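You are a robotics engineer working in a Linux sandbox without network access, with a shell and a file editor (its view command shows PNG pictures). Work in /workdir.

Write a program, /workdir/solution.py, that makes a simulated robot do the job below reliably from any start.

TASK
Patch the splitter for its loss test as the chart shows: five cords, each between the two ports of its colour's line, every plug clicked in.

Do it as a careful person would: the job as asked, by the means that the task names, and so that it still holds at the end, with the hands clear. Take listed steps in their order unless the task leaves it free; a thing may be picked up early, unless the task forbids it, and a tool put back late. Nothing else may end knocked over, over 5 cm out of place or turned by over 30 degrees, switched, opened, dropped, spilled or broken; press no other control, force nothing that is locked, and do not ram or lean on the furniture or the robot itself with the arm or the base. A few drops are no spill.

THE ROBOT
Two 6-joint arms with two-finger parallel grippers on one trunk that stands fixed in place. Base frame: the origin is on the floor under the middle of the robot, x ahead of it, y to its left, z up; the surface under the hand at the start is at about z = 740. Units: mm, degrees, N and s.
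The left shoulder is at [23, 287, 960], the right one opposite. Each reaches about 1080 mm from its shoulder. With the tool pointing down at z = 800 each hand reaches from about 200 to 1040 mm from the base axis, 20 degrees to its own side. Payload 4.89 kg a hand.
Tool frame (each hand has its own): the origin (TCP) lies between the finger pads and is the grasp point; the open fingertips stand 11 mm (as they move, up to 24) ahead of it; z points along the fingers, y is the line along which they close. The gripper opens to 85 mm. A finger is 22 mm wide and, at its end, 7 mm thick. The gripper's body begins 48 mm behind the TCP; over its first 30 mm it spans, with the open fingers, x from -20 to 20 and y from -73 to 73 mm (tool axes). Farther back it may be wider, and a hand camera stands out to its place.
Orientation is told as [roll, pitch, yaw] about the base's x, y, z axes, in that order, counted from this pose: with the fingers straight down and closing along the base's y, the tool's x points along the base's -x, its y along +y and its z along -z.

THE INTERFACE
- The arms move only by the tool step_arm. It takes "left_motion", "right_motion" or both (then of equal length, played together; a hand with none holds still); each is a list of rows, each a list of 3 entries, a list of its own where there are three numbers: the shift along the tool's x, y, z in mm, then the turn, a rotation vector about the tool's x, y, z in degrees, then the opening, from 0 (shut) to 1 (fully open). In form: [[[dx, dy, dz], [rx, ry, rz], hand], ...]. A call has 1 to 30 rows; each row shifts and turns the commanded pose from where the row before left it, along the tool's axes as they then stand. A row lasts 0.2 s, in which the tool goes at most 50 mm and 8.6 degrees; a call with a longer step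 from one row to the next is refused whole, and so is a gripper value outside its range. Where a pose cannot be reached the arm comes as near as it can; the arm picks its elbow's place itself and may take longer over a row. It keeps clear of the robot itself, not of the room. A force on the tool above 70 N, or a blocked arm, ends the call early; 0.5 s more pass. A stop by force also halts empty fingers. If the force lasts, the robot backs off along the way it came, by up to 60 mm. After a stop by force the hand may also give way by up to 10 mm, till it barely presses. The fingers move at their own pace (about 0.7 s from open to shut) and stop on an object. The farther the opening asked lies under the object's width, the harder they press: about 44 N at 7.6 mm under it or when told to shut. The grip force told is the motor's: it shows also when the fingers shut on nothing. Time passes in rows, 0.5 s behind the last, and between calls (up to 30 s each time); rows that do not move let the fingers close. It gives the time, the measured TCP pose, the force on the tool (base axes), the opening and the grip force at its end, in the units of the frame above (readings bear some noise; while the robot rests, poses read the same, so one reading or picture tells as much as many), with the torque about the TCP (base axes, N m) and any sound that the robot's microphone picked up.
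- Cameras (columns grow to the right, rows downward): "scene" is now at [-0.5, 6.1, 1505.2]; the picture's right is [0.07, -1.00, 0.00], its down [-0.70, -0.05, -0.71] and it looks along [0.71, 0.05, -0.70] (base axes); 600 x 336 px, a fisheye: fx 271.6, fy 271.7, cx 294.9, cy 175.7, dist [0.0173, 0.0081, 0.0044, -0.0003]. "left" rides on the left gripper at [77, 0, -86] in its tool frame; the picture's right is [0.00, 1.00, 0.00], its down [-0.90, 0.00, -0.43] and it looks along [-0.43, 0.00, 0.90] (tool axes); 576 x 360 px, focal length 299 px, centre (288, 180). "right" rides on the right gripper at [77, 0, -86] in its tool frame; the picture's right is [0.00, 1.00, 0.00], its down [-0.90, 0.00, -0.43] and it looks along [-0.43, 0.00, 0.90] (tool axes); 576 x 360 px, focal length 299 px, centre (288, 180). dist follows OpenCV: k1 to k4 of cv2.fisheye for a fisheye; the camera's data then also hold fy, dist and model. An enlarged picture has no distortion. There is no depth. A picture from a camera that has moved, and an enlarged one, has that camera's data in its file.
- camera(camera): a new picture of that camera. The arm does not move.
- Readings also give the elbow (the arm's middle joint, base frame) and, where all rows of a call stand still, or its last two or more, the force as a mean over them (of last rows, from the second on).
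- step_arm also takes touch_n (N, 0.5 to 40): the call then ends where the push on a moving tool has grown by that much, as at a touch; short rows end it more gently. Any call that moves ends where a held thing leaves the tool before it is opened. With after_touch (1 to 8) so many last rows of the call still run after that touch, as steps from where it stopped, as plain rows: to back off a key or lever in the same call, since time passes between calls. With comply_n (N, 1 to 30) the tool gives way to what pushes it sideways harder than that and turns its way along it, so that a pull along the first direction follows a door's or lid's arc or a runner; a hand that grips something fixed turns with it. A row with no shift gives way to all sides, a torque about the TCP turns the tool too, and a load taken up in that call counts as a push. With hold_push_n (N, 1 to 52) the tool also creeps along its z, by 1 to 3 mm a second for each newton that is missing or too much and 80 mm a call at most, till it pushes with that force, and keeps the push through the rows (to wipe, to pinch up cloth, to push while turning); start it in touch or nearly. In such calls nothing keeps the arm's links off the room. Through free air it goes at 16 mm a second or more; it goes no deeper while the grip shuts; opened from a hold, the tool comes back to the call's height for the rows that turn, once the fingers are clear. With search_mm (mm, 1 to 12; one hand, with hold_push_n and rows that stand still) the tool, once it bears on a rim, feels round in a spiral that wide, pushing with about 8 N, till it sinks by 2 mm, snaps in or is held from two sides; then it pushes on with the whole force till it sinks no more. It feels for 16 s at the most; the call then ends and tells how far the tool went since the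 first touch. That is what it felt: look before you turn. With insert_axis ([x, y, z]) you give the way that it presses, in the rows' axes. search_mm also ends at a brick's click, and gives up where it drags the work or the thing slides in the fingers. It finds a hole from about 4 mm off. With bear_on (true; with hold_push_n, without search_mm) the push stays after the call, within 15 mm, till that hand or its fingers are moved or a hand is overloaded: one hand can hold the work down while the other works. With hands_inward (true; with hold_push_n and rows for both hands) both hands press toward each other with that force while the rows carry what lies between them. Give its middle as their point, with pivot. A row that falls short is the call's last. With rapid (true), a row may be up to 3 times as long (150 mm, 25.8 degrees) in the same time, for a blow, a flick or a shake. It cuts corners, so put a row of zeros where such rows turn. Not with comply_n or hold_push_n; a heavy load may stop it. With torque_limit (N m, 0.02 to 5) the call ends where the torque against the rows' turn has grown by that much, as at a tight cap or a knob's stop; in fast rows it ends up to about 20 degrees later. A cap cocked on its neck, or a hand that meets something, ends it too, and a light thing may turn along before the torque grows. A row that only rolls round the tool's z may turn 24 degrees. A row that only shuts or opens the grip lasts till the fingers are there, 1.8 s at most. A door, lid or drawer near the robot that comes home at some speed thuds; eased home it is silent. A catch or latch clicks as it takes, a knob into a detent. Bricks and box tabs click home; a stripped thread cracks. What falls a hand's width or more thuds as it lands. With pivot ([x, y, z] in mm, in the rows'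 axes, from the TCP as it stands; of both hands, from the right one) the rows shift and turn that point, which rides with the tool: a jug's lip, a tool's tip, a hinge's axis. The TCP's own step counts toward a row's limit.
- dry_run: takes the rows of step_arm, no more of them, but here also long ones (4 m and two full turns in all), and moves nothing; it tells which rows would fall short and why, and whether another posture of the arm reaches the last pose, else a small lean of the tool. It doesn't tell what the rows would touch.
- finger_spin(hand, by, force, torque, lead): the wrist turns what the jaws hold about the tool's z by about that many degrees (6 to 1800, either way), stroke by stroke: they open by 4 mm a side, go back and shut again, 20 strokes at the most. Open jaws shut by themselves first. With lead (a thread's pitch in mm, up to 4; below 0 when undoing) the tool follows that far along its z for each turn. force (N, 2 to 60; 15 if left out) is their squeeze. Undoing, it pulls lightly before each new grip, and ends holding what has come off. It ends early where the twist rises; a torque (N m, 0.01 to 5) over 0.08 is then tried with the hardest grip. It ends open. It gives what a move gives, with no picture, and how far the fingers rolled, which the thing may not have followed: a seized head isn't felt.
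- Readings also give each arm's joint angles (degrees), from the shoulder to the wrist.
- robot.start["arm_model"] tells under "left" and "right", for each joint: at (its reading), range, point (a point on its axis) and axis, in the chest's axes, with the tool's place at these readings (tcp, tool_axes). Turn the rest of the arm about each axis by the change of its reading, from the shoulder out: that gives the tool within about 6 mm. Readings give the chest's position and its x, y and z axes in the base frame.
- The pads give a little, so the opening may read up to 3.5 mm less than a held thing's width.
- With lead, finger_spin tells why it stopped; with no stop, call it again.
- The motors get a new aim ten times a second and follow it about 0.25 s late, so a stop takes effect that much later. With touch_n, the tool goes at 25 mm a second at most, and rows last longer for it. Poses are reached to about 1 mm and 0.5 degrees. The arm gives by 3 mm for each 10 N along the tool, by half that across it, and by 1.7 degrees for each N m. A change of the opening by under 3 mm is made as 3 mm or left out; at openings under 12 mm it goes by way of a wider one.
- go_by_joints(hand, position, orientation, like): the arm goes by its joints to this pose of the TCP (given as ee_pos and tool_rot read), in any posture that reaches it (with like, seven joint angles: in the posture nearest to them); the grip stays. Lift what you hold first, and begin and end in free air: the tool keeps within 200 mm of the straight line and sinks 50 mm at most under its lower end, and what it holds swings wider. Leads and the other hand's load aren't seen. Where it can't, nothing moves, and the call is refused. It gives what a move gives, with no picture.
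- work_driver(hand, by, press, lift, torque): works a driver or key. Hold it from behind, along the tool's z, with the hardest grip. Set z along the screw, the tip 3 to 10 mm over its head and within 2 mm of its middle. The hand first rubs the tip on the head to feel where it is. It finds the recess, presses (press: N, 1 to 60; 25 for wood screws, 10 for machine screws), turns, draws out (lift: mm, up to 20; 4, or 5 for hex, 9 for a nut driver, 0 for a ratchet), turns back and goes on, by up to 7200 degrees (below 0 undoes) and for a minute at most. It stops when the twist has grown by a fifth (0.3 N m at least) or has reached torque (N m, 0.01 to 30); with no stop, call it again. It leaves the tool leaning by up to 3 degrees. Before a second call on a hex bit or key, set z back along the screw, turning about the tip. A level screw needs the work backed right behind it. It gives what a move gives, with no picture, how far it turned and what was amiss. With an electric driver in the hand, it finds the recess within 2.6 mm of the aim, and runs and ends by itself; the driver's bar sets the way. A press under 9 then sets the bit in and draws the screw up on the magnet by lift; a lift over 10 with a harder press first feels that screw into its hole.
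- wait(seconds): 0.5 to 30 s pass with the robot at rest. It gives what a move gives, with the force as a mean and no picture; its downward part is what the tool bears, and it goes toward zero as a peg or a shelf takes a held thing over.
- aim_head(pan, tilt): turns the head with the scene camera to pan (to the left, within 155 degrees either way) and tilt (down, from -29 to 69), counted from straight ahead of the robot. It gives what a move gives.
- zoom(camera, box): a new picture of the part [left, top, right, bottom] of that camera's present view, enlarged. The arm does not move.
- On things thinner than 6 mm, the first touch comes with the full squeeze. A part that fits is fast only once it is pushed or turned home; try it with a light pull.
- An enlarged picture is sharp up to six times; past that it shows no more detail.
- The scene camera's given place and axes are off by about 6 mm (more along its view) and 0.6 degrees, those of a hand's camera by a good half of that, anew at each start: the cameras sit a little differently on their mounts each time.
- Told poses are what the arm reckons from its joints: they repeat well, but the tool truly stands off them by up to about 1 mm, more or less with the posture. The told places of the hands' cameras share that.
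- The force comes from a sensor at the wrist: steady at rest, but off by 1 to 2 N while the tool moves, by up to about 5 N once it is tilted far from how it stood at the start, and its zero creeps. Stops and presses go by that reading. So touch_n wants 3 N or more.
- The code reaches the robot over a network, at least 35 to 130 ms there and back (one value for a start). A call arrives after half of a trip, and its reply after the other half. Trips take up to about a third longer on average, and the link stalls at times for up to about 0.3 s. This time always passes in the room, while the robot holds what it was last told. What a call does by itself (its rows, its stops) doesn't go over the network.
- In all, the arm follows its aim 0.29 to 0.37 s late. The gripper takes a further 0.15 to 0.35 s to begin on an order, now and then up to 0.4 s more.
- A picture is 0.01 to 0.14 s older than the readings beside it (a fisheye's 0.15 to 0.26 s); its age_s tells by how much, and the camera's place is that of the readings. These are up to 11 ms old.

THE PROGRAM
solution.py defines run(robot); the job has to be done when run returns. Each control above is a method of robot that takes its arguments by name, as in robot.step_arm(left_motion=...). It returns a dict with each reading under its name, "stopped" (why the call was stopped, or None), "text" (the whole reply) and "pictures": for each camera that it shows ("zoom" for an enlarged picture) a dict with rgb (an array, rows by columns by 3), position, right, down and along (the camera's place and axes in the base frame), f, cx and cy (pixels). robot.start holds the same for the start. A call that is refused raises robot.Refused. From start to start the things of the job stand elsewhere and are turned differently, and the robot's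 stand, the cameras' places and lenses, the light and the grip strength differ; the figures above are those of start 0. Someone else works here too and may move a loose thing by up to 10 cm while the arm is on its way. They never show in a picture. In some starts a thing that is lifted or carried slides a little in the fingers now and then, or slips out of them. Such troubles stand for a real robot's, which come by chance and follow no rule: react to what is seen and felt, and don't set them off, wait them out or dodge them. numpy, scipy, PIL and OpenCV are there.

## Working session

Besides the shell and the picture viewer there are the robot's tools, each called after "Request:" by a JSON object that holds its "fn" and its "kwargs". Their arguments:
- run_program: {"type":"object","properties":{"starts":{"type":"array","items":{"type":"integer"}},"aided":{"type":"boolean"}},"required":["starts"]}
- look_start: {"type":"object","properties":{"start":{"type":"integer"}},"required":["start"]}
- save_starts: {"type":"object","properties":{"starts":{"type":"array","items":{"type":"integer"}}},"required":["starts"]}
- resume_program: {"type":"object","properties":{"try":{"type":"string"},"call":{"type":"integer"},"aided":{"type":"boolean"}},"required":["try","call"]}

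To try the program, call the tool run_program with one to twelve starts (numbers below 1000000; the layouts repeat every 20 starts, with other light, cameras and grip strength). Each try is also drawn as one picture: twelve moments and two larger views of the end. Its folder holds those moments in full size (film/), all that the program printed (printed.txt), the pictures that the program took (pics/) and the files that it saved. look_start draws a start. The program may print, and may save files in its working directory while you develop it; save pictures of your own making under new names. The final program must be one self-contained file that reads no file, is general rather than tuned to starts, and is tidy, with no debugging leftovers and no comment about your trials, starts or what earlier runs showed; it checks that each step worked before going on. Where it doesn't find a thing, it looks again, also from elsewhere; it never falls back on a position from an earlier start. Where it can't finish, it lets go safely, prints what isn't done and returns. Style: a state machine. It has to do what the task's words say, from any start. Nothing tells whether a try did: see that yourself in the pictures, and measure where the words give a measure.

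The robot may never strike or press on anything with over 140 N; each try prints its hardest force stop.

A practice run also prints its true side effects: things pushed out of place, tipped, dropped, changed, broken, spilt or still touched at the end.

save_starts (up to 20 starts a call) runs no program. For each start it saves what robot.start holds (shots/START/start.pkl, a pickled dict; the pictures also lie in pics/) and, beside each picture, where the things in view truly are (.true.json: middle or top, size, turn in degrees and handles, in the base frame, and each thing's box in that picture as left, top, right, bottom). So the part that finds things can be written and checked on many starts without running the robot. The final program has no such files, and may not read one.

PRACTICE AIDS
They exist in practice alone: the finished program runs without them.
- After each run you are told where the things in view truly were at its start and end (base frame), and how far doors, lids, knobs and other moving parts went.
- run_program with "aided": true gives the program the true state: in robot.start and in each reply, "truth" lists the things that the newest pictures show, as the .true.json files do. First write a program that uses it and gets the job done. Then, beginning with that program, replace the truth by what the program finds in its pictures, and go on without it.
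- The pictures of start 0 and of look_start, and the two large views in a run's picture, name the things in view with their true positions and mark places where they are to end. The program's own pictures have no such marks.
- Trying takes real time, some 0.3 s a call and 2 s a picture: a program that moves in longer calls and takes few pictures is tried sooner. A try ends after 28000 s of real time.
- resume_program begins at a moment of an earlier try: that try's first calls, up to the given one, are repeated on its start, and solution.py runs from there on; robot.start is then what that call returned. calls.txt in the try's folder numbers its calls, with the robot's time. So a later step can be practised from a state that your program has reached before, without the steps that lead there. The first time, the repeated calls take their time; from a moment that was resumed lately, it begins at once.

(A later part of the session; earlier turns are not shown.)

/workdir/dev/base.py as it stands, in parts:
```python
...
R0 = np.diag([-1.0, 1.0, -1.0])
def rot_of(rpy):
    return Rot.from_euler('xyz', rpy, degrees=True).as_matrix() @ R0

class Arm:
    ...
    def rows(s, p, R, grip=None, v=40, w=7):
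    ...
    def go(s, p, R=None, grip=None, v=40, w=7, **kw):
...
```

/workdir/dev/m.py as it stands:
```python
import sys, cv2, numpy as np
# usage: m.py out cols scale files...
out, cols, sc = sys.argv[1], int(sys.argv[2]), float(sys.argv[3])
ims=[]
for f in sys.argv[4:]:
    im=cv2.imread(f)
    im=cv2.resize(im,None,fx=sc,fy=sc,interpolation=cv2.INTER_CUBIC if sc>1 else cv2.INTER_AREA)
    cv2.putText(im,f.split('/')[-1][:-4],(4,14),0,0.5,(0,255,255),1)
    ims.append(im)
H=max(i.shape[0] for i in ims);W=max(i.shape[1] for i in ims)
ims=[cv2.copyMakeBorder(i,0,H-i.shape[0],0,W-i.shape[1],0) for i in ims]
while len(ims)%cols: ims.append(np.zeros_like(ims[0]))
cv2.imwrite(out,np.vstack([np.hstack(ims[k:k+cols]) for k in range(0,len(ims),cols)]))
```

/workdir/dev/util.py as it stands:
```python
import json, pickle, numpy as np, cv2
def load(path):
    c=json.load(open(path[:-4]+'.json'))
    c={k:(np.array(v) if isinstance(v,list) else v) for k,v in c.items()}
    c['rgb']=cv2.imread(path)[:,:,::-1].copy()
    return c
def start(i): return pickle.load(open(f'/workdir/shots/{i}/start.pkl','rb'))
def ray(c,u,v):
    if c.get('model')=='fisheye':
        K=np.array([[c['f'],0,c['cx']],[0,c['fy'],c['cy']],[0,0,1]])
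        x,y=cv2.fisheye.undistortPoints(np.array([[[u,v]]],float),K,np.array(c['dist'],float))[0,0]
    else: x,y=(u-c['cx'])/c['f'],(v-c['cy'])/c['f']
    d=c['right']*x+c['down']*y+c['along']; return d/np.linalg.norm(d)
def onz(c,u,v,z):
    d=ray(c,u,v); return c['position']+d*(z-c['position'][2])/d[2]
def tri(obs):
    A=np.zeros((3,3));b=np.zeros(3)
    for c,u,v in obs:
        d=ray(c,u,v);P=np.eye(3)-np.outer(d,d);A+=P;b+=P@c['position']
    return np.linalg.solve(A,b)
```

```bash
cd /workdir; cat > dev/ports.py <<'E'
import numpy as np, cv2
def holes(c):
    k=c['f']/299
    im=cv2.GaussianBlur(c['rgb'].astype(np.float32),(0,0),0.8)
    b=(im[...,2]-im[...,0])/(im[...,2]+im[...,0]+6)
    m=(b>0.12).astype(np.uint8)
    cs,h=cv2.findContours(m,cv2.RETR_CCOMP,cv2.CHAIN_APPROX_NONE)
    out=[]
    for i,cn in enumerate(cs):
        if h[0][i][3]>=0 and cv2.contourArea(cn)>300:
            q=cv2.approxPolyN(cv2.convexHull(cn),4).reshape(4,2).astype(float)
            if cv2.contourArea(cn)<0.8*cv2.contourArea(q.astype(np.float32)): continue
            m0=q.mean(0); a=np.arctan2(*(q-m0).T[::-1]); q=q[np.argsort(a)]
            out.append(q)
    return out
U=np.array([[-1,-1],[1,-1],[1,1],[-1,1]],np.float32)
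def refine(c,q):
    g=cv2.GaussianBlur(c['rgb'][...,0].astype(np.float32),(0,0),0.6)
    for it in range(3):
        H=cv2.getPerspectiveTransform(U,q.astype(np.float32))
        lines=[]
        t=np.linspace(-.7,.7,15); s=np.linspace(.7,1.25,45)
        for k in range(4):
            a,b=U[k],U[(k+1)%4]; n=(a+b)/2; e=(b-a)/2
            P=t[:,None,None]*e+s[None,:,None]*n
            px=cv2.perspectiveTransform(P.reshape(-1,1,2),H).reshape(len(t),len(s),2).astype(np.float32)
            v=cv2.remap(g,px[...,0],px[...,1],cv2.INTER_CUBIC)
            w=np.maximum(v-(v.max(1,keepdims=True)+np.median(v,1,keepdims=True))/2,0)
            pts=(px*w[...,None]).sum(1)/w.sum(1)[:,None]
            vx,vy,x0,y0=cv2.fitLine(pts.astype(np.float32),cv2.DIST_HUBER,0,.01,.01).ravel()
            lines.append(np.cross([x0,y0,1],[x0+vx,y0+vy,1]))
        q=np.array([np.cross(lines[k-1],lines[k]) for k in range(4)]); q=q[:,:2]/q[:,2:]
    return q
E
cat > dev/t.py <<'E'
import sys; sys.path.insert(0,'dev')
from util import *; from ports import *
from scipy.optimize import least_squares
from scipy.spatial.transform import Rotation as Rot
np.set_printoptions(precision=2,suppress=True,linewidth=150)
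import glob
obs=[]
for f in sorted(glob.glob('runs/004_start0/pics/0*.png'))+['runs/003_start0/pics/011_zoom.png']:
    if '000_' in f or ('004_st' in f and int(f.split('/')[-1][:3])>21): continue
    c=load(f)
    for q in holes(c):
        q=refine(c,q); P=onz(c,*q.mean(0),791)
        k=int(np.argmin(np.abs(np.array([147,21,-27,-59,-91,-123])-P[1])))
        obs.append((c,q,k)); print(f[-12:],k,P)
def res(x,show=False):
    dp,dr,w,h,yaw=x[:3],x[3:6],x[6],x[7],x[8]; P=x[9:].reshape(-1,3); r=[]
    for c,q,k in obs:
        R=np.array([c['right'],c['down'],c['along']]).T
        pos=c['position']+R@dp; R=R@Rot.from_rotvec(dr,degrees=True).as_matrix()
        e=np.array([-np.sin(np.radians(yaw)),np.cos(np.radians(yaw)),0])
        X=P[k]+U[:,:1]*w/2*e+U[:,1:]*h/2*np.array([0,0,1])
        Y=(X-pos)@R; uv=Y[:,:2]/Y[:,2:]*c['f']+[c['cx'],c['cy']]
        d=((uv-q)*Y[:,2:]/c['f']); r.append(d.ravel()/0.2)
        if show: print(k,d.mean(0),d.std(0))
    return np.concatenate(r+[dp/3.5,dr/0.35])
x0=np.r_[np.zeros(6),10.5,9.5,0,np.array([[844,y,791] for y in [147,21,-27,-59,-91]]).ravel()]
s=least_squares(res,x0); print(s.x[:9]); print(s.x[9:].reshape(-1,3)); res(s.x,True)
print(np.sqrt(np.diag(np.linalg.pinv(s.jac.T@s.jac)))[:15])
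E
python3 dev/t.py
```

```text
004_left.png 0 [844.06 148.14 791.  ]
007_left.png 1 [844.68  20.14 791.  ]
011_zoom.png 3 [841.23 -60.09 791.  ]
011_zoom.png 2 [841.2  -27.15 791.  ]
011_zoom.png 1 [841.16  22.36 791.  ]
011_zoom.png 4 [841.27 -92.97 791.  ]
013_left.png 1 [848.19  20.23 791.  ]
014_zoom.png 1 [848.52  20.21 791.  ]
016_zoom.png 1 [845.5   20.31 791.  ]
019_zoom.png 1 [844.93  20.54 791.  ]
011_zoom.png 2 [836.59 -27.25 791.  ]
011_zoom.png 3 [836.73 -59.46 791.  ]
011_zoom.png 1 [836.42  21.14 791.  ]
011_zoom.png 4 [836.84 -91.67 791.  ]
[ 0.27 -0.33 10.23  0.03 -0.26 -0.09 10.39  8.87  0.25]
[[845.18 148.21 787.19]
 [845.18  20.48 787.35]
 [845.58 -27.63 787.3 ]
 [845.47 -59.75 787.44]
 [845.45 -91.84 787.54]]
0 [-0.  0.] [0.08 0.01]
1 [ 0.32 -0.01] [0.08 0.02]
3 [-0.03  0.  ] [0.   0.02]
2 [-0.07  0.02] [0.01 0.02]
1 [-0.18 -0.05] [0.02 0.01]
4 [-0.01  0.  ] [0.02 0.03]
1 [-0.11  0.09] [0.05 0.02]
1 [-0.09 -0.13] [0.02 0.03]
1 [-0.    0.03] [0.01 0.01]
1 [-0.04  0.02] [0.01 0.01]
2 [ 0.07 -0.02] [0.01 0.02]
3 [ 0.03 -0.01] [0.02 0.02]
1 [0.11 0.05] [0.03 0.01]
4 [ 0.01 -0.  ] [0.07 0.02]
[0.48 0.76 0.22 0.17 0.1  0.09 0.06 0.06 0.58 2.43 0.39 0.98 0.16 0.33 0.6 ]
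```

```bash
cd /workdir; sed -i 's/P=x\[9:\].reshape(-1,3); r=\[\]/P=x[9:-1].reshape(-1,3); r=[]/; s/uv=Y\[:,:2\]\/Y\[:,2:\]\*c\[.f.\]/uv=Y[:,:2]\/Y[:,2:]*c["f"]*(1+x[-1])/; s/\[dp\/3.5,dr\/0.35\]/[dp\/[3.5,3.5,10],dr\/0.35,x[-1:]\/0.03]/; s/\]).ravel()\]$/]).ravel(),0]/; s/print(s.x\[9:\].reshape(-1,3))/print(s.x[9:-1].reshape(-1,3),s.x[-1])/' dev/t.py; python3 dev/t.py | tail -22
```

```text
011_zoom.png 4 [836.84 -91.67 791.  ]
[ 0.29 -0.72  9.71 -0.02 -0.27 -0.1  10.39  8.87  0.27]
[[845.14 148.21 786.9 ]
 [845.18  20.46 787.04]
 [845.55 -27.64 787.02]
 [845.45 -59.75 787.16]
 [845.42 -91.83 787.27]] 0.004064235802129069
0 [ 0. -0.] [0.08 0.01]
1 [ 0.31 -0.02] [0.08 0.02]
3 [-0.03  0.01] [0.01 0.02]
2 [-0.07  0.02] [0.01 0.02]
1 [-0.17 -0.05] [0.02 0.01]
4 [-0.01  0.  ] [0.02 0.03]
1 [-0.1   0.09] [0.06 0.03]
1 [-0.09 -0.13] [0.04 0.05]
1 [-0.01  0.04] [0.01 0.01]
1 [-0.05  0.03] [0.01 0.01]
2 [ 0.07 -0.02] [0.01 0.02]
3 [ 0.03 -0.01] [0.02 0.03]
1 [0.11 0.04] [0.03 0.01]
4 [ 0.01 -0.  ] [0.07 0.02]
[0.48 1.08 1.18 0.2  0.1  0.09 0.06 0.06 0.58 2.43 0.38 1.1  0.16 0.33 0.8 ]
```

```bash
cd /workdir; cat > dev/t2.py <<'E'
import sys; sys.path.insert(0,'dev')
from util import *
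from scipy.spatial.transform import Rotation as Rot
np.set_printoptions(precision=2,suppress=True,linewidth=150)
def fix(c,dp=(.27,-.33,10.23),dr=(.03,-.26,-.09)):
    R=np.array([c['right'],c['down'],c['along']]).T
    c['position']=c['position']+R@np.array(dp); R=R@Rot.from_rotvec(dr,degrees=True).as_matrix()
    c['right'],c['down'],c['along']=R.T; return c
def proj(c,P):
    Y=(P-c['position'])@np.array([c['right'],c['down'],c['along']]).T
    return Y[...,:2]/Y[...,2:]*c['f']+[c['cx'],c['cy']]
T=[]
for f,ctr in [('runs/003_start0/pics/006_zoom.png',(741,79)),('runs/003_start0/pics/006_zoom.png',(732,28)),('runs/004_start0/pics/013_left.png',(732,28)),('runs/003_start0/pics/004_zoom.png',(741,79))]:
    c=fix(load(f)); a=np.radians(-10); e=np.array([np.cos(a),np.sin(a),0]); n=np.array([-e[1],e[0],0])
    s,t=np.meshgrid(np.arange(-32,32,.05),np.arange(-8,8,.05))
    P=np.array([*ctr,748])+s[...,None]*e+t[...,None]*n
    uv=proj(c,P).astype(np.float32); im=cv2.remap(c['rgb'][:,:,::-1],uv[...,0],uv[...,1],cv2.INTER_CUBIC)
    for k in range(-30,31,5): cv2.line(im,(640+k*20,0),(640+k*20,20),(0,0,255)); cv2.putText(im,str(k),(640+k*20,30),0,.4,(0,0,255))
    for k in range(-5,6): cv2.line(im,(1260,160+k*20),(1280,160+k*20),(0,0,255))
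    T.append(im)
cv2.imwrite('v/a.png',np.vstack(T))
E
python3 dev/t2.py
```

```text
(no output)
```

View /workdir/v/a.png

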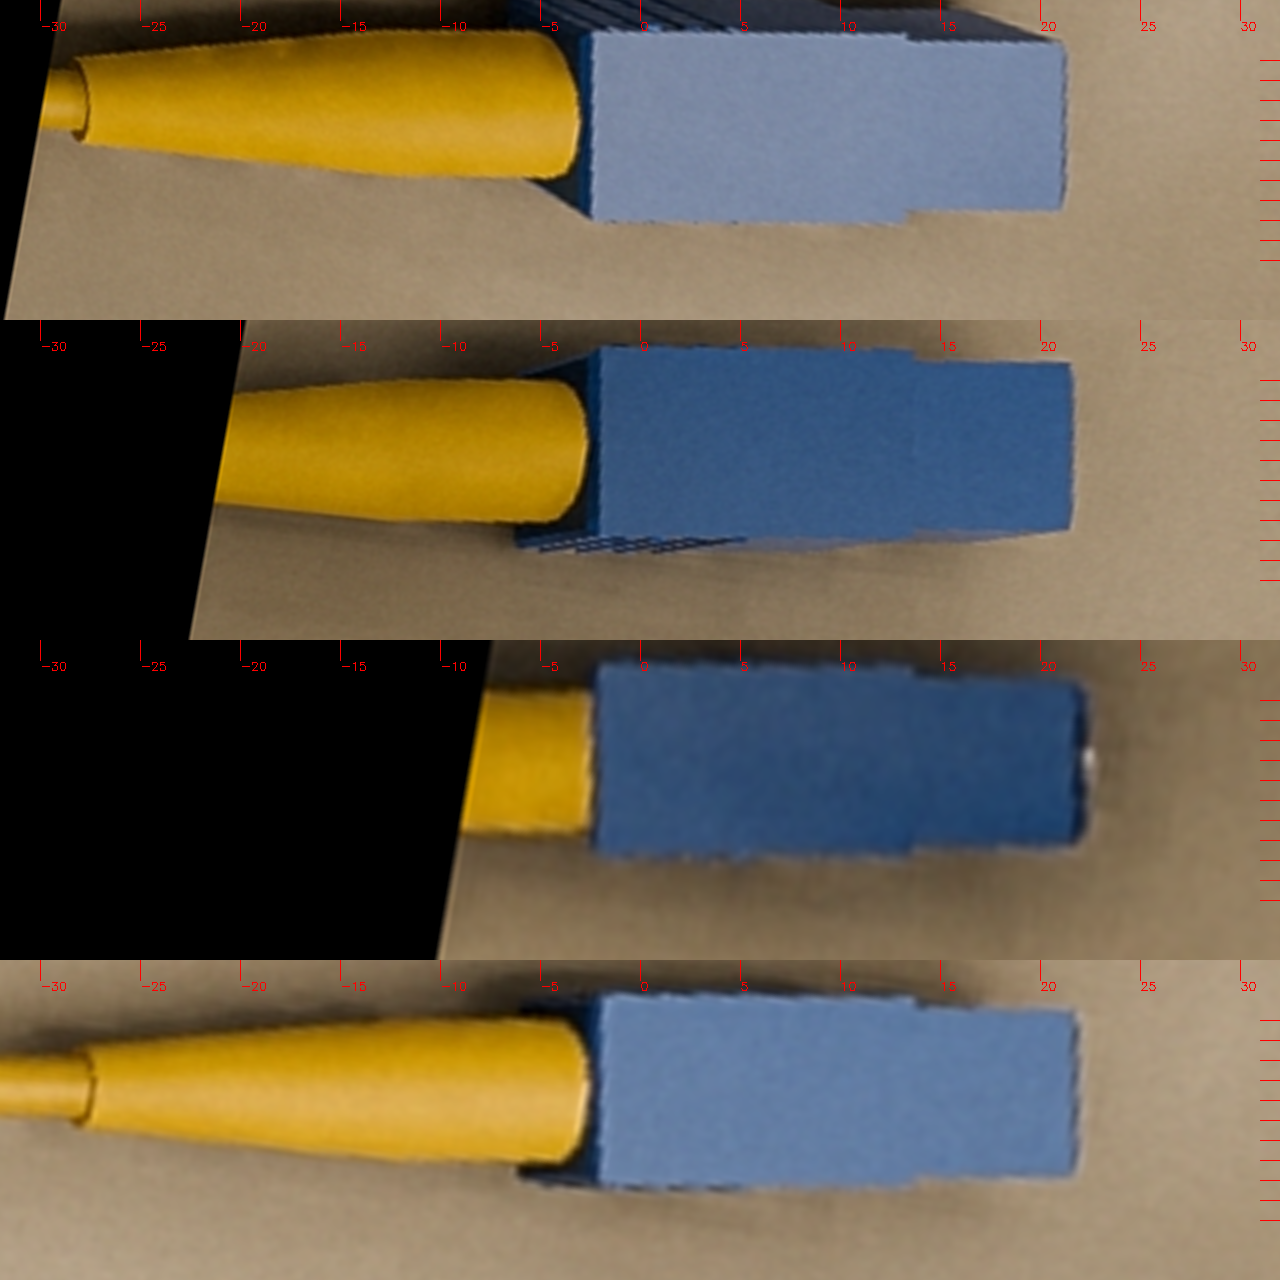

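```bash
cd /workdir; cat >> dev/base.py <<'E'

def brief(tag, o, side):
    extra = [l for l in o['text'].split('\n') if not any(l.startswith(k) for k in ('left_', 'right_', 'chest', 'head', 'clock', 'left j', 'right j'))]
    print(tag, o['clock'], o[side + '_ee_pos'], o[side + '_tool_rot'], 'F', o[side + '_force'], 'T', o[side + '_ft_torque'], 'op', o[side + '_opening'], o[side + '_grip_force'], o['stopped'], extra)
def plugs(o, col):
    return [(t['centre'], t['yaw'], t['tilt']) for t in o.get('truth', []) if t['name'] == col + ' cord plug']
E
cat dev/base.py > solution.py; cat >> solution.py <<'E'

def run(robot):
    L, Rr = Arm(robot, 'left'), Arm(robot, 'right')
    B = lambda t, o: brief(t, o, 'left')
    B('a', L.go([700, 130, 790], rot_of([0, 0, 0]), grip=0.11))
    B('a', L.go([700, 130, 770]))
    B('touch', L.go([700, 130, 750], v=1.5, touch_n=4))
    B('w', robot.wait(seconds=0.5))
    B('a', L.go([700, 130, 770], grip=0.3))
    B('w', robot.wait(seconds=0.5))
    B('touch', L.go([700, 130, 750], v=1.5, touch_n=4))
    B('w', robot.wait(seconds=0.5))
    B('a', L.go([700, 130, 800], grip=0.3))
    B('a', L.go([731, 27, 790], rot_of([0, 0, -10])))
    robot.camera(camera='left')
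    B('touch', L.go([731, 27, 770]))
    B('touch', L.go([731, 27, 750], v=1.5, touch_n=4))
    B('up', L.go(L.mp + [0, 0, 2.5]))
    robot.zoom(camera='left', box=[192, 180, 384, 300])
    B('shut', L.go(L.p, grip=0.0))
    B('w', robot.wait(seconds=0.5))
    robot.zoom(camera='left', box=[192, 180, 384, 300])
    B('lift', L.go(L.p + [0, 0, 60], v=15))
    robot.zoom(camera='left', box=[192, 180, 384, 300])
    B('go', L.go([800, 20.5, 805], rot_of([0, 0, 0]), v=15))
    o = robot.camera(camera='left'); print(plugs(o, 'yellow'))
    robot.zoom(camera='left', box=[192, 200, 384, 320])
    o = robot.zoom(camera='scene', box=[255, 110, 405, 230]); print(plugs(o, 'yellow'))
E
```

```text
(no output)
```

Request:
{"fn": "run_program", "kwargs": {"starts": [0], "aided": true}}

```text
start 0: the program ran to its end; ended at 22 s after 24 calls; force stops 0; side effects: st yellow cord b is still touched; picture: runs/005_start0/film.png
truly, at the start (base frame, mm): yellow test cord middle [622.0, 73.0, 742.0]; yellow cord plug middle [741.0, 79.0, 744.0], turned -100.0 degrees; yellow cord plug middle [732.0, 28.0, 744.0], turned -100.0 degrees; blue test cord middle [598.0, -170.0, 742.0]; blue cord plug middle [701.0, -111.0, 744.0], turned -73.0 degrees; blue cord plug middle [716.0, -161.0, 744.0], turned -73.0 degrees; orange test cord middle [672.0, 181.0, 742.0]; orange cord plug middle [787.0, 170.0, 744.0], turned -108.0 degrees; orange cord plug middle [771.0, 120.0, 744.0], turned -108.0 degrees; green test cord middle [687.0, -203.0, 742.0]; green cord plug middle [793.0, -150.0, 744.0], turned -81.0 degrees; green cord plug middle [802.0, -201.0, 744.0], turned -81.0 degrees; brown test cord middle [681.0, -108.0, 742.0]; brown cord plug middle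 [780.0, -47.0, 744.0], turned -69.0 degrees; brown cord plug middle [797.0, -96.0, 744.0], turned -70.0 degrees; teal sample bobbin middle [680.0, -625.0, 758.0], turned 180.0 degrees
truly, at the end (base frame, mm): yellow test cord middle [664.0, 32.0, 751.0]; yellow cord plug middle [741.0, 79.0, 744.0], turned -100.0 degrees; yellow cord plug middle [802.0, 21.0, 782.0], turned -90.0 degrees; blue test cord middle [598.0, -170.0, 742.0]; blue cord plug middle [701.0, -111.0, 744.0], turned -73.0 degrees; blue cord plug middle [716.0, -161.0, 744.0], turned -73.0 degrees; orange test cord middle [672.0, 181.0, 742.0]; orange cord plug middle [787.0, 170.0, 744.0], turned -108.0 degrees; orange cord plug middle [771.0, 121.0, 744.0], turned -108.0 degrees; green test cord middle [687.0, -203.0, 742.0]; green cord plug middle [793.0, -150.0, 744.0], turned -81.0 degrees; green cord plug middle [802.0, -201.0, 744.0], turned -81.0 degrees; brown test cord middle [681.0, -108.0, 742.0]; brown cord plug middle [780.0, -47.0, 744.0], turned -69.0 degrees; brown cord plug middle [797.0, -96.0, 744.0], turned -70.0 degrees; patching chart middle [1100.0, -91.0, 873.0], turned -92.0 degrees
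e row's line, as far along as the tool got ["stopped in row 4 (left hand): the force on the tool changed by as much as was asked; the commanded pose now lies on the row's line, as far along as the tool got"]
w 5.6 [700.4, 130.4, 767.6] [0.2, -0.2, 0.1] F [-0.7, 0.0, 0.6] T [0.02, -0.08, 0.01] op 10.1 0.1 None []
a 7.0 [699.5, 130.3, 769.9] [0.2, -0.2, 0.1] F [-0.3, 0.2, -0.2] T [-0.04, -0.02, 0.0] op 25.3 0.0 None []
w 8.0 [699.5, 130.3, 769.9] [0.2, -0.2, 0.1] F [-0.4, 0.2, -0.4] T [-0.03, -0.03, 0.0] op 25.3 0.0 None []
touch 9.6 [699.7, 130.2, 767.0] [0.2, -0.2, 0.1] F [0.1, 0.7, 1.5] T [-0.08, 0.04, 0.02] op 25.3 0.2 stopped in row 5 (left hand): the force on the tool changed by as much as was asked; the commanded pose now lies on the row's line, as far along as the tool got ["stopped in row 5 (left hand): the force on the tool changed by as much as was asked; the commanded pose now lies on the row's line, as far along as the tool got"]
w 10.7 [699.7, 130.2, 767.0] [0.2, -0.2, 0.1] F [0.3, 0.7, 1.3] T [-0.07, 0.07, 0.01] op 25.3 0.0 None []
a 11.5 [700.0, 129.8, 800.0] [0.2, -0.2, 0.1] F [-0.1, -0.1, 0.1] T [0.01, -0.01, -0.01] op 25.3 0.1 None []
a 12.9 [730.6, 26.1, 790.1] [-0.3, 0.3, -10.0] F [0.0, 0.5, 0.5] T [-0.07, 0.01, 0.0] op 25.3 0.0 None []
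touch 13.8 [731.0, 26.1, 770.4] [-0.3, 0.3, -9.9] F [0.0, -0.4, 0.8] T [0.06, 0.01, 0.01] op 25.3 0.0 None []
touch 15.5 [730.7, 26.0, 764.7] [-0.3, 0.3, -9.9] F [-1.1, 0.3, 1.1] T [-0.03, -0.12, 0.01] op 25.3 0.0 stopped in row 6 (left hand): the force on the tool changed by as much as was asked; the commanded pose now lies on the row's line, as far along as the tool got ["stopped in row 6 (left hand): the force on the tool changed by as much as was asked; the commanded pose now lies on the row's line, as far along as the tool got"]
up 16.4 [730.7, 26.1, 766.7] [-0.3, 0.3, -9.9] F [-0.1, 0.4, 0.7] T [-0.06, 0.0, 0.0] op 25.3 0.0 None []
shut 17.7 [730.7, 26.1, 766.7] [-0.3, 0.3, -9.9] F [-0.1, 0.5, 0.4] T [-0.08, 0.0, 0.0] op 9.1 44.1 None []
w 18.7 [730.7, 26.1, 766.7] [-0.3, 0.3, -9.9] F [-0.3, 0.3, 0.5] T [-0.04, -0.03, 0.0] op 9.1 43.5 None []
lift 20.2 [731.1, 26.1, 827.2] [-0.3, 0.3, -9.9] F [-0.7, 0.1, 0.8] T [-0.01, -0.1, -0.01] op 9.1 43.9 None []
go 21.9 [800.6, 21.1, 805.1] [0.0, -0.4, 0.0] F [-0.6, -0.5, 0.7] T [0.06, -0.08, 0.02] op 9.1 44.0 None []
[([741.0, 79.0, 744.0], -100.0, 90), ([802.0, 21.0, 782.0], -90.0, 91)]
[([741.0, 79.0, 744.0], -100.0, 90), ([802.0, 21.0, 782.0], -90.0, 91)]
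```

```bash
cd /workdir; head -3 runs/005_start0/printed.txt | cut -c1-150; cat runs/005_start0/calls.txt | tail -8; python3 dev/m.py v/a.png 3 1 $(ls runs/005_start0/pics/*.png | grep -v 000_)
```

```text
a 2.2 [700.4, 130.4, 789.5] [0.2, -0.1, 0.1] F [-0.6, -0.8, 1.2] T [0.1, -0.07, 0.0] op 10.1 0.2 None []
a 3.1 [699.8, 130.2, 770.0] [0.1, -0.2, 0.1] F [0.2, -0.4, 0.2] T [0.06, 0.05, 0.01] op 10.1 0.1 None []
touch 4.5 [700.4, 130.4, 767.6] [0.2, -0.2, 0.1] F [-0.5, -0.3, 0.7] T [0.04, -0.05, 0.01] op 10.1 0.1 stopped in row 4 (left hand): the force on the 
17 18.7 s wait
18 18.8 s zoom
19 20.2 s step_arm
20 20.2 s zoom
21 21.9 s step_arm
22 21.9 s camera
23 22.0 s zoom
24 22.0 s zoom
```

View /workdir/v/a.png

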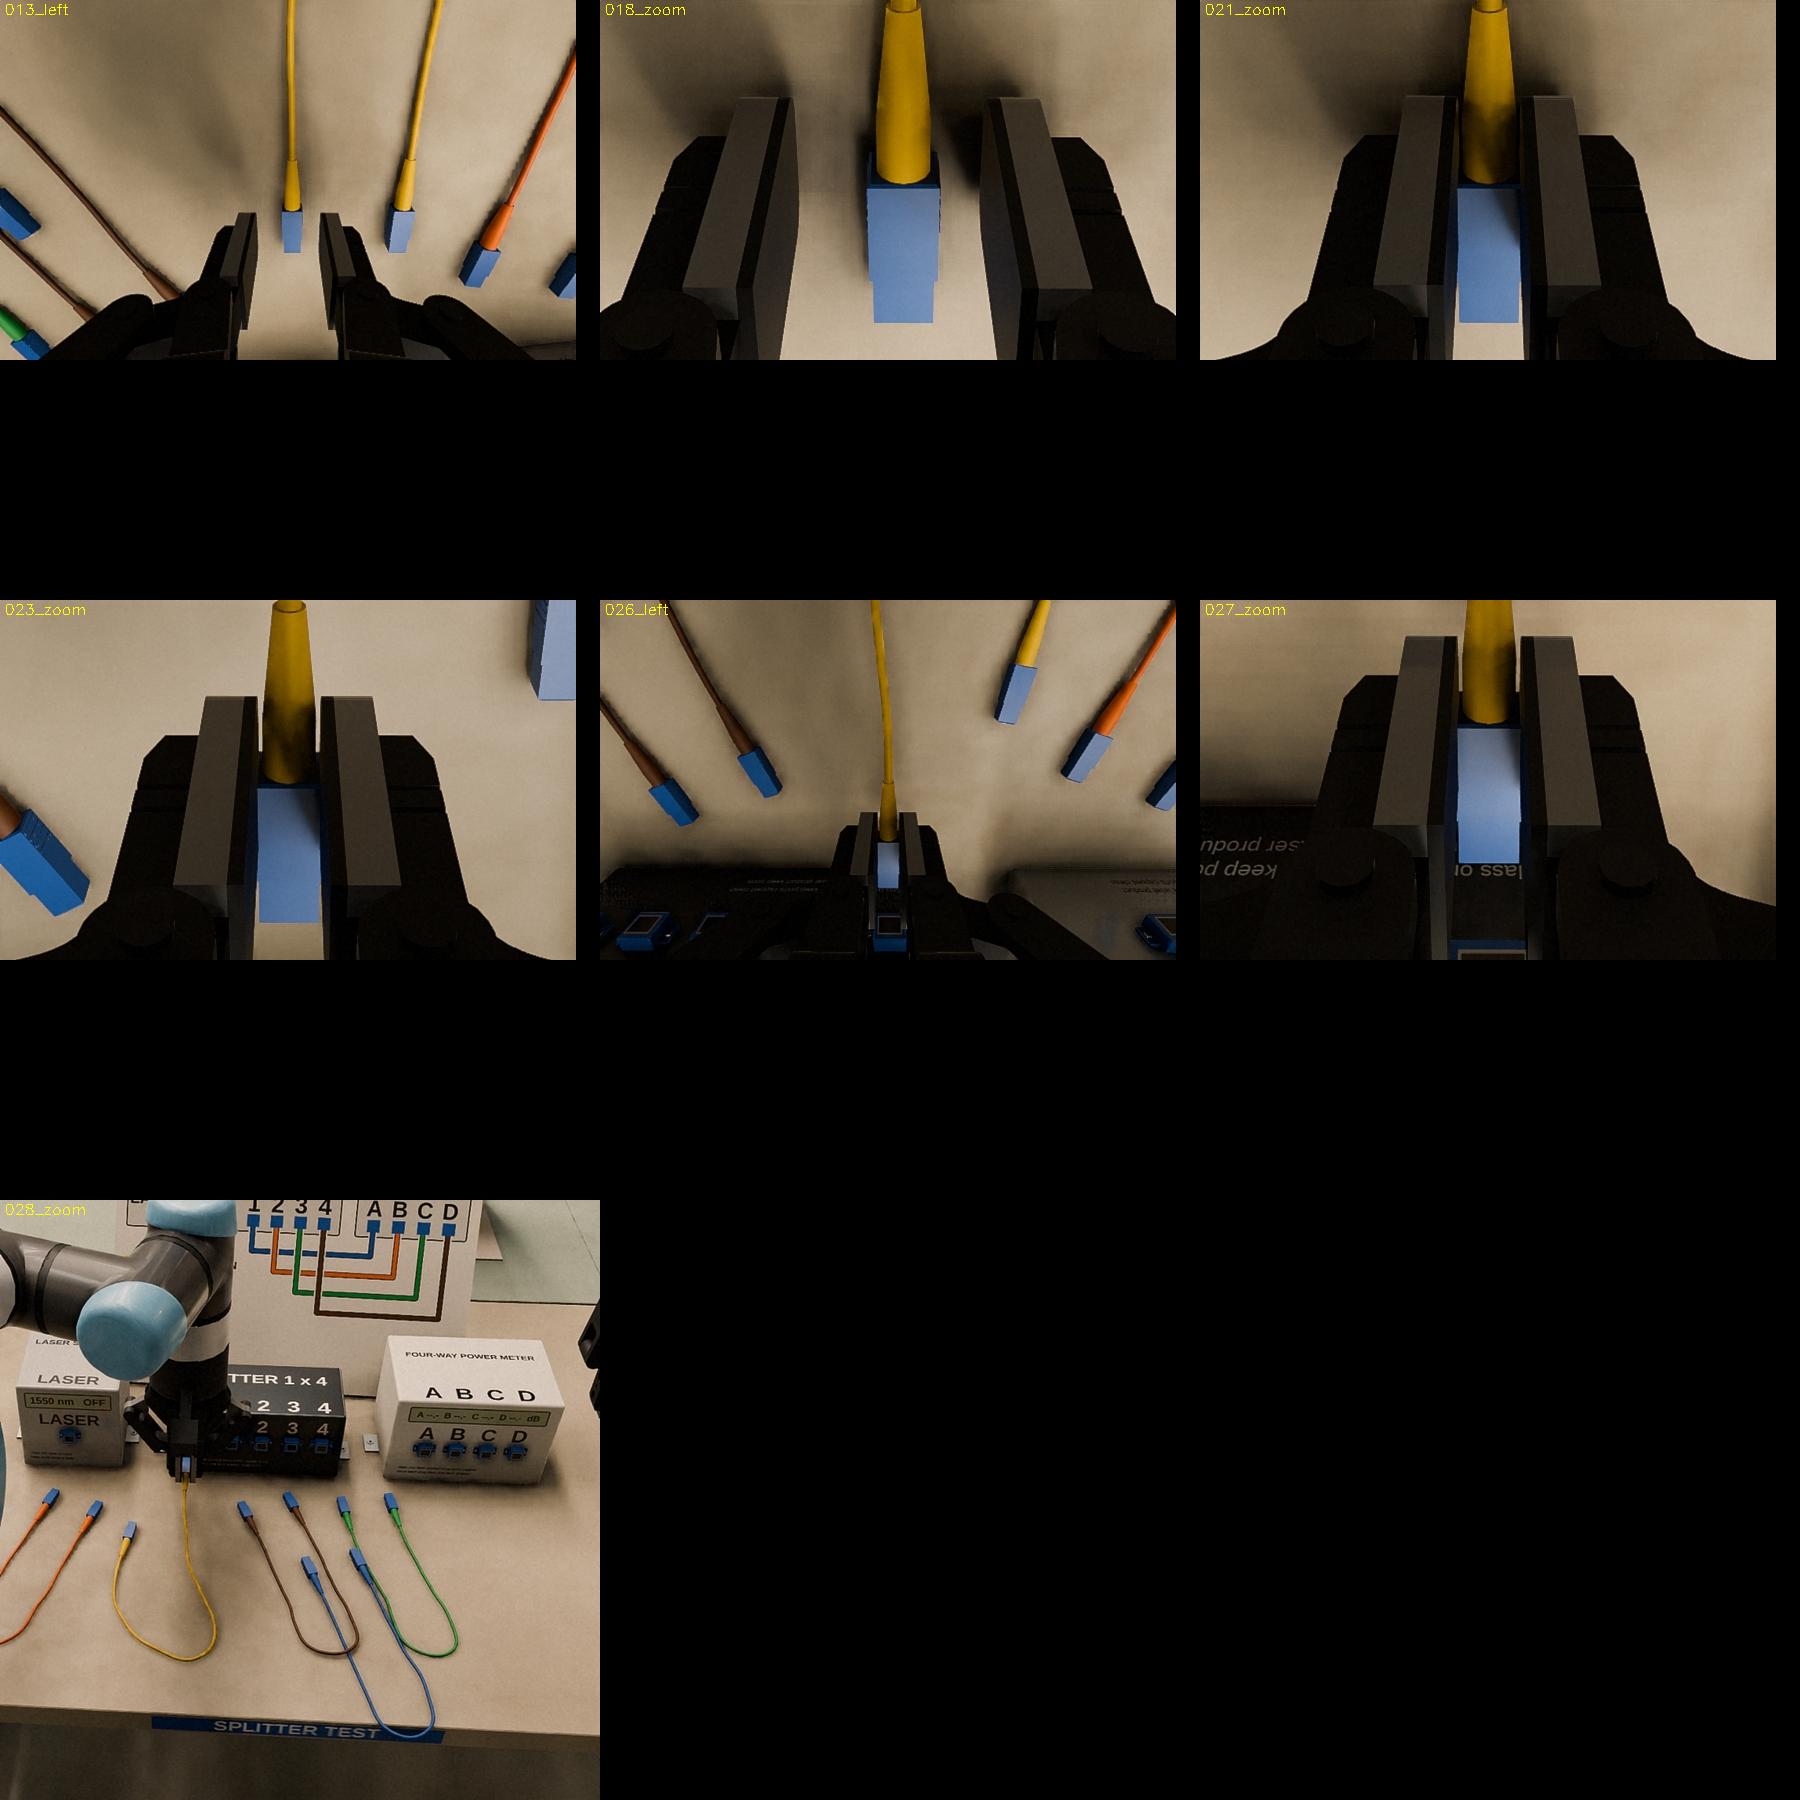

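```bash
cd /workdir; cat dev/base.py > solution.py; cat >> solution.py <<'E'

def run(robot):
    L = Arm(robot, 'left'); L.grip = 0.0
    B = lambda t, o: brief(t, o, 'left')
    B('a', L.go([815, 20.5, 810.2], rot_of([0, 0, 0]), v=5))
    B('a', L.go(L.p + (np.array([815, 20.5, 810.2]) - L.mp)))
    robot.zoom(camera='left', box=[192, 220, 384, 340])
    for k in range(22):
        o = L.go(L.p + [1, 0, 0]); B('s', o)
        if abs(o['left_force'][0]) > 25: break
    o = robot.zoom(camera='left', box=[192, 220, 384, 340]); print(plugs(o, 'yellow'))
E
```

```text
(no output)
```

Request:
{"fn": "resume_program", "kwargs": {"try": "005_start0", "call": 24, "aided": true}}

```text
start 0: the program ran to its end; ended at 43 s after 26 calls; force stops 0; side effects: st yellow cord b is still touched; picture: runs/006_start0/film.png
truly, at the start (base frame, mm): yellow test cord middle [622.0, 73.0, 742.0]; yellow cord plug middle [741.0, 79.0, 744.0], turned -100.0 degrees; yellow cord plug middle [732.0, 28.0, 744.0], turned -100.0 degrees; blue test cord middle [598.0, -170.0, 742.0]; blue cord plug middle [701.0, -111.0, 744.0], turned -73.0 degrees; blue cord plug middle [716.0, -161.0, 744.0], turned -73.0 degrees; orange test cord middle [672.0, 181.0, 742.0]; orange cord plug middle [787.0, 170.0, 744.0], turned -108.0 degrees; orange cord plug middle [771.0, 120.0, 744.0], turned -108.0 degrees; green test cord middle [687.0, -203.0, 742.0]; green cord plug middle [793.0, -150.0, 744.0], turned -81.0 degrees; green cord plug middle [802.0, -201.0, 744.0], turned -81.0 degrees; brown test cord middle [681.0, -108.0, 742.0]; brown cord plug middle [780.0, -47.0, 744.0], turned -69.0 degrees; brown cord plug middle [797.0, -96.0, 744.0], turned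 -70.0 degrees; teal sample bobbin middle [680.0, -625.0, 758.0], turned 180.0 degrees
truly, at the end (base frame, mm): yellow test cord middle [686.0, 22.0, 753.0]; yellow cord plug middle [741.0, 79.0, 744.0], turned -100.0 degrees; yellow cord plug middle [832.0, 22.0, 788.0], turned -90.0 degrees; blue test cord middle [598.0, -170.0, 742.0]; blue cord plug middle [701.0, -111.0, 744.0], turned -73.0 degrees; blue cord plug middle [716.0, -161.0, 744.0], turned -73.0 degrees; orange test cord middle [672.0, 181.0, 742.0]; orange cord plug middle [787.0, 170.0, 744.0], turned -108.0 degrees; orange cord plug middle [771.0, 121.0, 744.0], turned -108.0 degrees; green test cord middle [687.0, -203.0, 742.0]; green cord plug middle [793.0, -150.0, 744.0], turned -81.0 degrees; green cord plug middle [802.0, -201.0, 744.0], turned -81.0 degrees; brown test cord middle [681.0, -108.0, 742.0]; brown cord plug middle [780.0, -47.0, 744.0], turned -69.0 degrees; brown cord plug middle [797.0, -96.0, 744.0], turned -70.0 degrees; patching chart middle [1100.0, -91.0, 873.0], turned -92.0 degrees
[]
a 24.3 [814.9, 20.7, 810.2] [-0.1, 0.0, 0.0] F [-1.0, -0.2, 0.0] T [0.02, -0.13, -0.01] op 9.1 44.0 None []
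s 25.2 [815.8, 21.0, 810.4] [-0.1, 0.1, 0.0] F [-0.7, 0.1, 0.8] T [-0.02, -0.1, 0.01] op 9.1 43.8 None []
s 26.1 [816.8, 21.0, 810.2] [-0.1, 0.1, 0.0] F [-1.0, 0.4, 0.8] T [-0.07, -0.13, 0.01] op 9.1 43.5 None []
s 26.9 [817.6, 21.0, 810.2] [-0.1, 0.1, 0.0] F [-0.8, -0.3, 0.8] T [0.04, -0.11, 0.01] op 9.1 44.0 None []
s 27.7 [818.7, 20.9, 809.9] [-0.1, 0.1, 0.0] F [-0.5, 0.2, 1.0] T [-0.03, -0.07, 0.0] op 9.1 44.0 None []
s 28.6 [819.7, 20.1, 810.0] [0.0, 0.0, 0.0] F [-0.9, 0.1, 0.8] T [-0.04, -0.11, 0.0] op 9.1 43.7 None []
s 29.4 [820.5, 20.2, 809.8] [-0.1, 0.1, 0.0] F [-0.7, 0.6, 0.2] T [-0.1, -0.09, 0.0] op 9.1 43.8 None []
s 30.2 [821.7, 21.3, 810.2] [0.1, 0.0, 0.1] F [-0.6, 3.0, 1.1] T [0.03, -0.02, 0.08] op 9.1 43.8 None []
s 31.1 [822.3, 21.5, 810.2] [0.1, 0.1, 0.1] F [-2.4, 2.9, 1.2] T [0.02, -0.06, 0.07] op 9.1 43.7 None []
s 31.9 [823.1, 21.4, 810.3] [0.1, 0.2, 0.1] F [-3.1, 3.1, 0.8] T [0.04, 0.0, 0.08] op 9.1 44.0 None []
s 32.7 [823.9, 21.4, 810.2] [0.1, 0.3, 0.1] F [-5.4, 3.8, 1.2] T [0.03, 0.12, 0.08] op 9.1 43.3 None []
s 33.6 [824.4, 21.4, 810.2] [0.1, 0.3, 0.1] F [-6.4, 3.5, 0.6] T [0.08, 0.09, 0.09] op 9.1 43.6 None []
s 34.4 [824.5, 21.4, 810.4] [0.1, 0.4, 0.1] F [-7.0, 3.5, 1.1] T [0.09, 0.11, 0.1] op 9.1 43.5 None []
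s 35.2 [825.4, 21.5, 810.4] [0.2, 0.5, 0.1] F [-8.5, 3.9, 1.7] T [0.05, 0.12, 0.09] op 9.1 43.8 None []
s 36.1 [826.1, 21.3, 810.5] [0.2, 0.6, 0.1] F [-10.9, 4.1, 2.5] T [0.05, 0.11, 0.09] op 9.1 43.9 None []
s 36.9 [826.6, 21.3, 810.6] [0.2, 0.7, 0.1] F [-12.0, 4.8, 2.3] T [0.0, 0.17, 0.1] op 9.1 43.7 None []
s 37.7 [827.9, 21.3, 810.5] [0.2, 0.6, 0.1] F [-11.2, 4.5, 1.7] T [0.05, 0.19, 0.11] op 9.1 43.5 None []
s 38.6 [828.7, 21.5, 810.4] [0.2, 0.6, 0.1] F [-11.3, 4.0, 2.4] T [0.1, 0.14, 0.1] op 9.1 43.4 None []
s 39.4 [829.4, 21.6, 810.7] [0.2, 0.6, 0.1] F [-11.2, 4.4, 2.5] T [0.05, 0.16, 0.09] op 9.1 43.9 None ['heard: snap']
s 40.2 [830.8, 21.5, 810.5] [0.2, 0.6, 0.1] F [-11.5, 4.0, 2.2] T [0.13, 0.2, 0.09] op 9.1 43.7 None []
s 41.1 [830.9, 21.5, 810.6] [0.2, 0.8, 0.1] F [-13.4, 4.2, 2.5] T [0.14, 0.24, 0.09] op 9.1 43.6 None []
s 41.9 [831.0, 21.5, 810.6] [0.2, 1.0, 0.0] F [-16.4, 4.6, 3.1] T [0.11, 0.25, 0.07] op 9.1 43.5 None []
s 42.7 [831.1, 21.5, 810.7] [0.2, 1.1, 0.0] F [-19.9, 5.1, 5.0] T [0.13, 0.32, 0.08] op 9.1 44.0 None []
[([741.0, 79.0, 744.0], -100.0, 90), ([832.0, 22.0, 788.0], -90.0, 90)]
```

```bash
cd /workdir; cat dev/base.py > solution.py; cat >> solution.py <<'E'

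def run(robot):
    L = Arm(robot, 'left'); L.grip = 0.0
    def B(t, o): print(t, o['left_ee_pos'], o['left_force'], o['left_ft_torque'], 'snap' in o['text'])
    tip_t = np.array([-22.5, 0, 23.0])
    mouth = np.array([843.5, 21.6, 787.4])
    for dy, dz, r in [(0,0,(0,0,0)),(1.5,0,(0,0,0)),(-1.5,0,(0,0,0)),(2.3,0,(0,0,0)),(-2.3,0,(0,0,0)),(3.2,0,(0,0,0)),(0,1.5,(0,0,0)),(0,-1.5,(0,0,0)),(0,2.3,(0,0,0)),(0,-2.3,(0,0,0)),(0,3.2,(0,0,0)),
                      (0,0,(0,-6,0)),(0,0,(0,-12,0)),(0,0,(8,0,0)),(0,0,(15,0,0)),(0,0,(0,0,6)),(0,0,(0,0,12))]:
        R = rot_of(r)
        p = mouth + [-4, dy, dz] - R @ tip_t
        L.go(L.p - [12, 0, 0], v=6)
        L.go(p, R, v=5); L.go(L.p + p - L.mp)
        o = L.go(L.p + [9.5, 0, 0], v=2)
        print(dy, dz, r, (L.mp + L.mR @ tip_t - mouth).round(1), end=' '); B('', o)
    L.go(L.p - [12, 0, 0], v=6)
    o = robot.zoom(camera='left', box=[192, 200, 384, 320]); print(plugs(o, 'yellow'))
E
```

```text
(no output)
```

Request:
{"fn": "resume_program", "kwargs": {"try": "005_start0", "call": 24, "aided": true}}

```text
start 0: the program ran to its end; ended at 100 s after 70 calls; force stops 0; side effects: st yellow cord b is still touched; picture: runs/007_start0/film.png
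truly, at the start (base frame, mm): yellow test cord middle [622.0, 73.0, 742.0]; yellow cord plug middle [741.0, 79.0, 744.0], turned -100.0 degrees; yellow cord plug middle [732.0, 28.0, 744.0], turned -100.0 degrees; blue test cord middle [598.0, -170.0, 742.0]; blue cord plug middle [701.0, -111.0, 744.0], turned -73.0 degrees; blue cord plug middle [716.0, -161.0, 744.0], turned -73.0 degrees; orange test cord middle [672.0, 181.0, 742.0]; orange cord plug middle [787.0, 170.0, 744.0], turned -108.0 degrees; orange cord plug middle [771.0, 120.0, 744.0], turned -108.0 degrees; green test cord middle [687.0, -203.0, 742.0]; green cord plug middle [793.0, -150.0, 744.0], turned -81.0 degrees; green cord plug middle [802.0, -201.0, 744.0], turned -81.0 degrees; brown test cord middle [681.0, -108.0, 742.0]; brown cord plug middle [780.0, -47.0, 744.0], turned -69.0 degrees; brown cord plug middle [797.0, -96.0, 744.0], turned -70.0 degrees; teal sample bobbin middle [680.0, -625.0, 758.0], turned 180.0 degrees
truly, at the end (base frame, mm): yellow test cord middle [682.0, -2.0, 753.0]; yellow cord plug middle [744.0, 80.0, 744.0], turned -78.0 degrees; yellow cord plug middle [816.0, 16.0, 788.0], turned -78.0 degrees; blue test cord middle [598.0, -170.0, 742.0]; blue cord plug middle [701.0, -111.0, 744.0], turned -73.0 degrees; blue cord plug middle [716.0, -161.0, 744.0], turned -73.0 degrees; orange test cord middle [672.0, 181.0, 742.0]; orange cord plug middle [787.0, 170.0, 744.0], turned -108.0 degrees; orange cord plug middle [771.0, 121.0, 744.0], turned -108.0 degrees; green test cord middle [687.0, -203.0, 742.0]; green cord plug middle [793.0, -150.0, 744.0], turned -81.0 degrees; green cord plug middle [802.0, -201.0, 744.0], turned -81.0 degrees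; brown test cord middle [681.0, -108.0, 742.0]; brown cord plug middle [780.0, -47.0, 744.0], turned -69.0 degrees; brown cord plug middle [797.0, -96.0, 744.0], turned -70.0 degrees; patching chart middle [1100.0, -91.0, 873.0], turned -92.0 degrees
0 0 (0, 0, 0) [3.6 0.1 0.1]  [824.8, 21.7, 810.7] [-7.4, 0.5, 1.1] [-0.02, 0.09, 0.02] False
1.5 0 (0, 0, 0) [4.  0.2 0.1]  [825.1, 21.9, 810.6] [-8.3, -1.5, 2.3] [-0.05, 0.06, -0.04] False
-1.5 0 (0, 0, 0) [ 0.3 -2.1  0. ]  [821.7, 19.5, 810.8] [-16.1, 2.3, 3.2] [0.0, 0.12, 0.01] False
2.3 0 (0, 0, 0) [ 0.1  2.  -0.2]  [821.5, 23.4, 810.6] [-16.0, 3.4, 2.8] [-0.11, 0.17, 0.12] False
-2.3 0 (0, 0, 0) [ 0.4 -3.3  0.2]  [821.8, 18.3, 811.0] [-16.1, 2.3, 2.6] [-0.01, 0.17, 0.02] False
3.2 0 (0, 0, 0) [ 0.3  2.9 -0.3]  [821.7, 24.4, 810.5] [-16.3, 2.1, 2.9] [-0.02, 0.14, 0.09] False
0 1.5 (0, 0, 0) [ 0.4 -0.8  1.9]  [821.8, 20.7, 812.7] [-16.1, 2.4, 3.0] [-0.04, 0.15, 0.08] False
0 -1.5 (0, 0, 0) [ 3.4  0.  -1.6]  [824.7, 21.5, 809.1] [-8.6, 3.6, 3.2] [0.01, 0.04, 0.08] False
0 2.3 (0, 0, 0) [ 0.3 -0.3  2.2]  [821.7, 21.2, 813.0] [-18.8, 3.0, 3.3] [-0.02, 0.28, 0.08] False
0 -2.3 (0, 0, 0) [ 3.  -0.3 -1.9]  [824.2, 21.3, 808.7] [-8.1, 2.4, 3.5] [-0.11, -0.01, 0.04] False
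0 3.2 (0, 0, 0) [ 0.4 -0.2  2.8]  [821.8, 21.3, 813.6] [-16.0, 2.4, 2.8] [-0.04, 0.16, 0.08] False
0 0 (0, -6, 0) [ 3.3  0.  -0.6]  [822.2, 21.6, 807.5] [-8.2, 2.7, 1.7] [0.02, 0.13, 0.07] False
0 0 (0, -12, 0) [ 2.9 -0.3 -0.4]  [819.9, 21.4, 805.2] [-8.3, 0.0, 2.0] [0.09, 0.14, 0.04] False
0 0 (8, 0, 0) [ 1.6  0.3 -1.1]  [823.0, 18.7, 809.5] [-12.8, 2.2, 2.2] [-0.05, 0.1, 0.0] False
0 0 (15, 0, 0) [ 0.6 -0.1  0.6]  [821.9, 15.5, 810.5] [-13.6, 0.9, 2.7] [0.06, 0.1, 0.1] False
0 0 (0, 0, 6) [ 3.  -0.5 -0.9]  [824.4, 18.8, 809.7] [-6.3, 0.7, 1.7] [-0.06, 0.02, 0.03] False
0 0 (0, 0, 12) [ 2.6 -0.3 -0.2]  [824.3, 16.8, 810.4] [-7.9, 1.1, 2.2] [0.04, 0.06, 0.03] False
[([744.0, 80.0, 744.0], -78.0, 90), ([816.0, 16.0, 788.0], -78.0, 90)]
```

```bash
cd /workdir; cat dev/base.py > solution.py; cat >> solution.py <<'E'

def run(robot):
    import json
    L, Rr = Arm(robot, 'left'), Arm(robot, 'right')
    a = L.rows(np.array([520, 470, 1020.]), R0); b = Rr.rows(np.array([520, -470, 1020.]), R0)
    z = [[0, 0, 0], [0, 0, 0], 1.0]; n = max(len(a), len(b))
    robot.step_arm(left_motion=a + [z] * (n - len(a)), right_motion=b + [z] * (n - len(b)))
    robot.aim_head(pan=0, tilt=42)
    o = robot.camera(camera='scene')
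    json.dump(o['truth'], open('truth.json', 'w'))
    robot.zoom(camera='scene', box=[175, 60, 415, 300])
    robot.zoom(camera='scene', box=[195, 90, 335, 230])
    robot.zoom(camera='scene', box=[280, 90, 420, 230])
E
```

```text
(no output)
```

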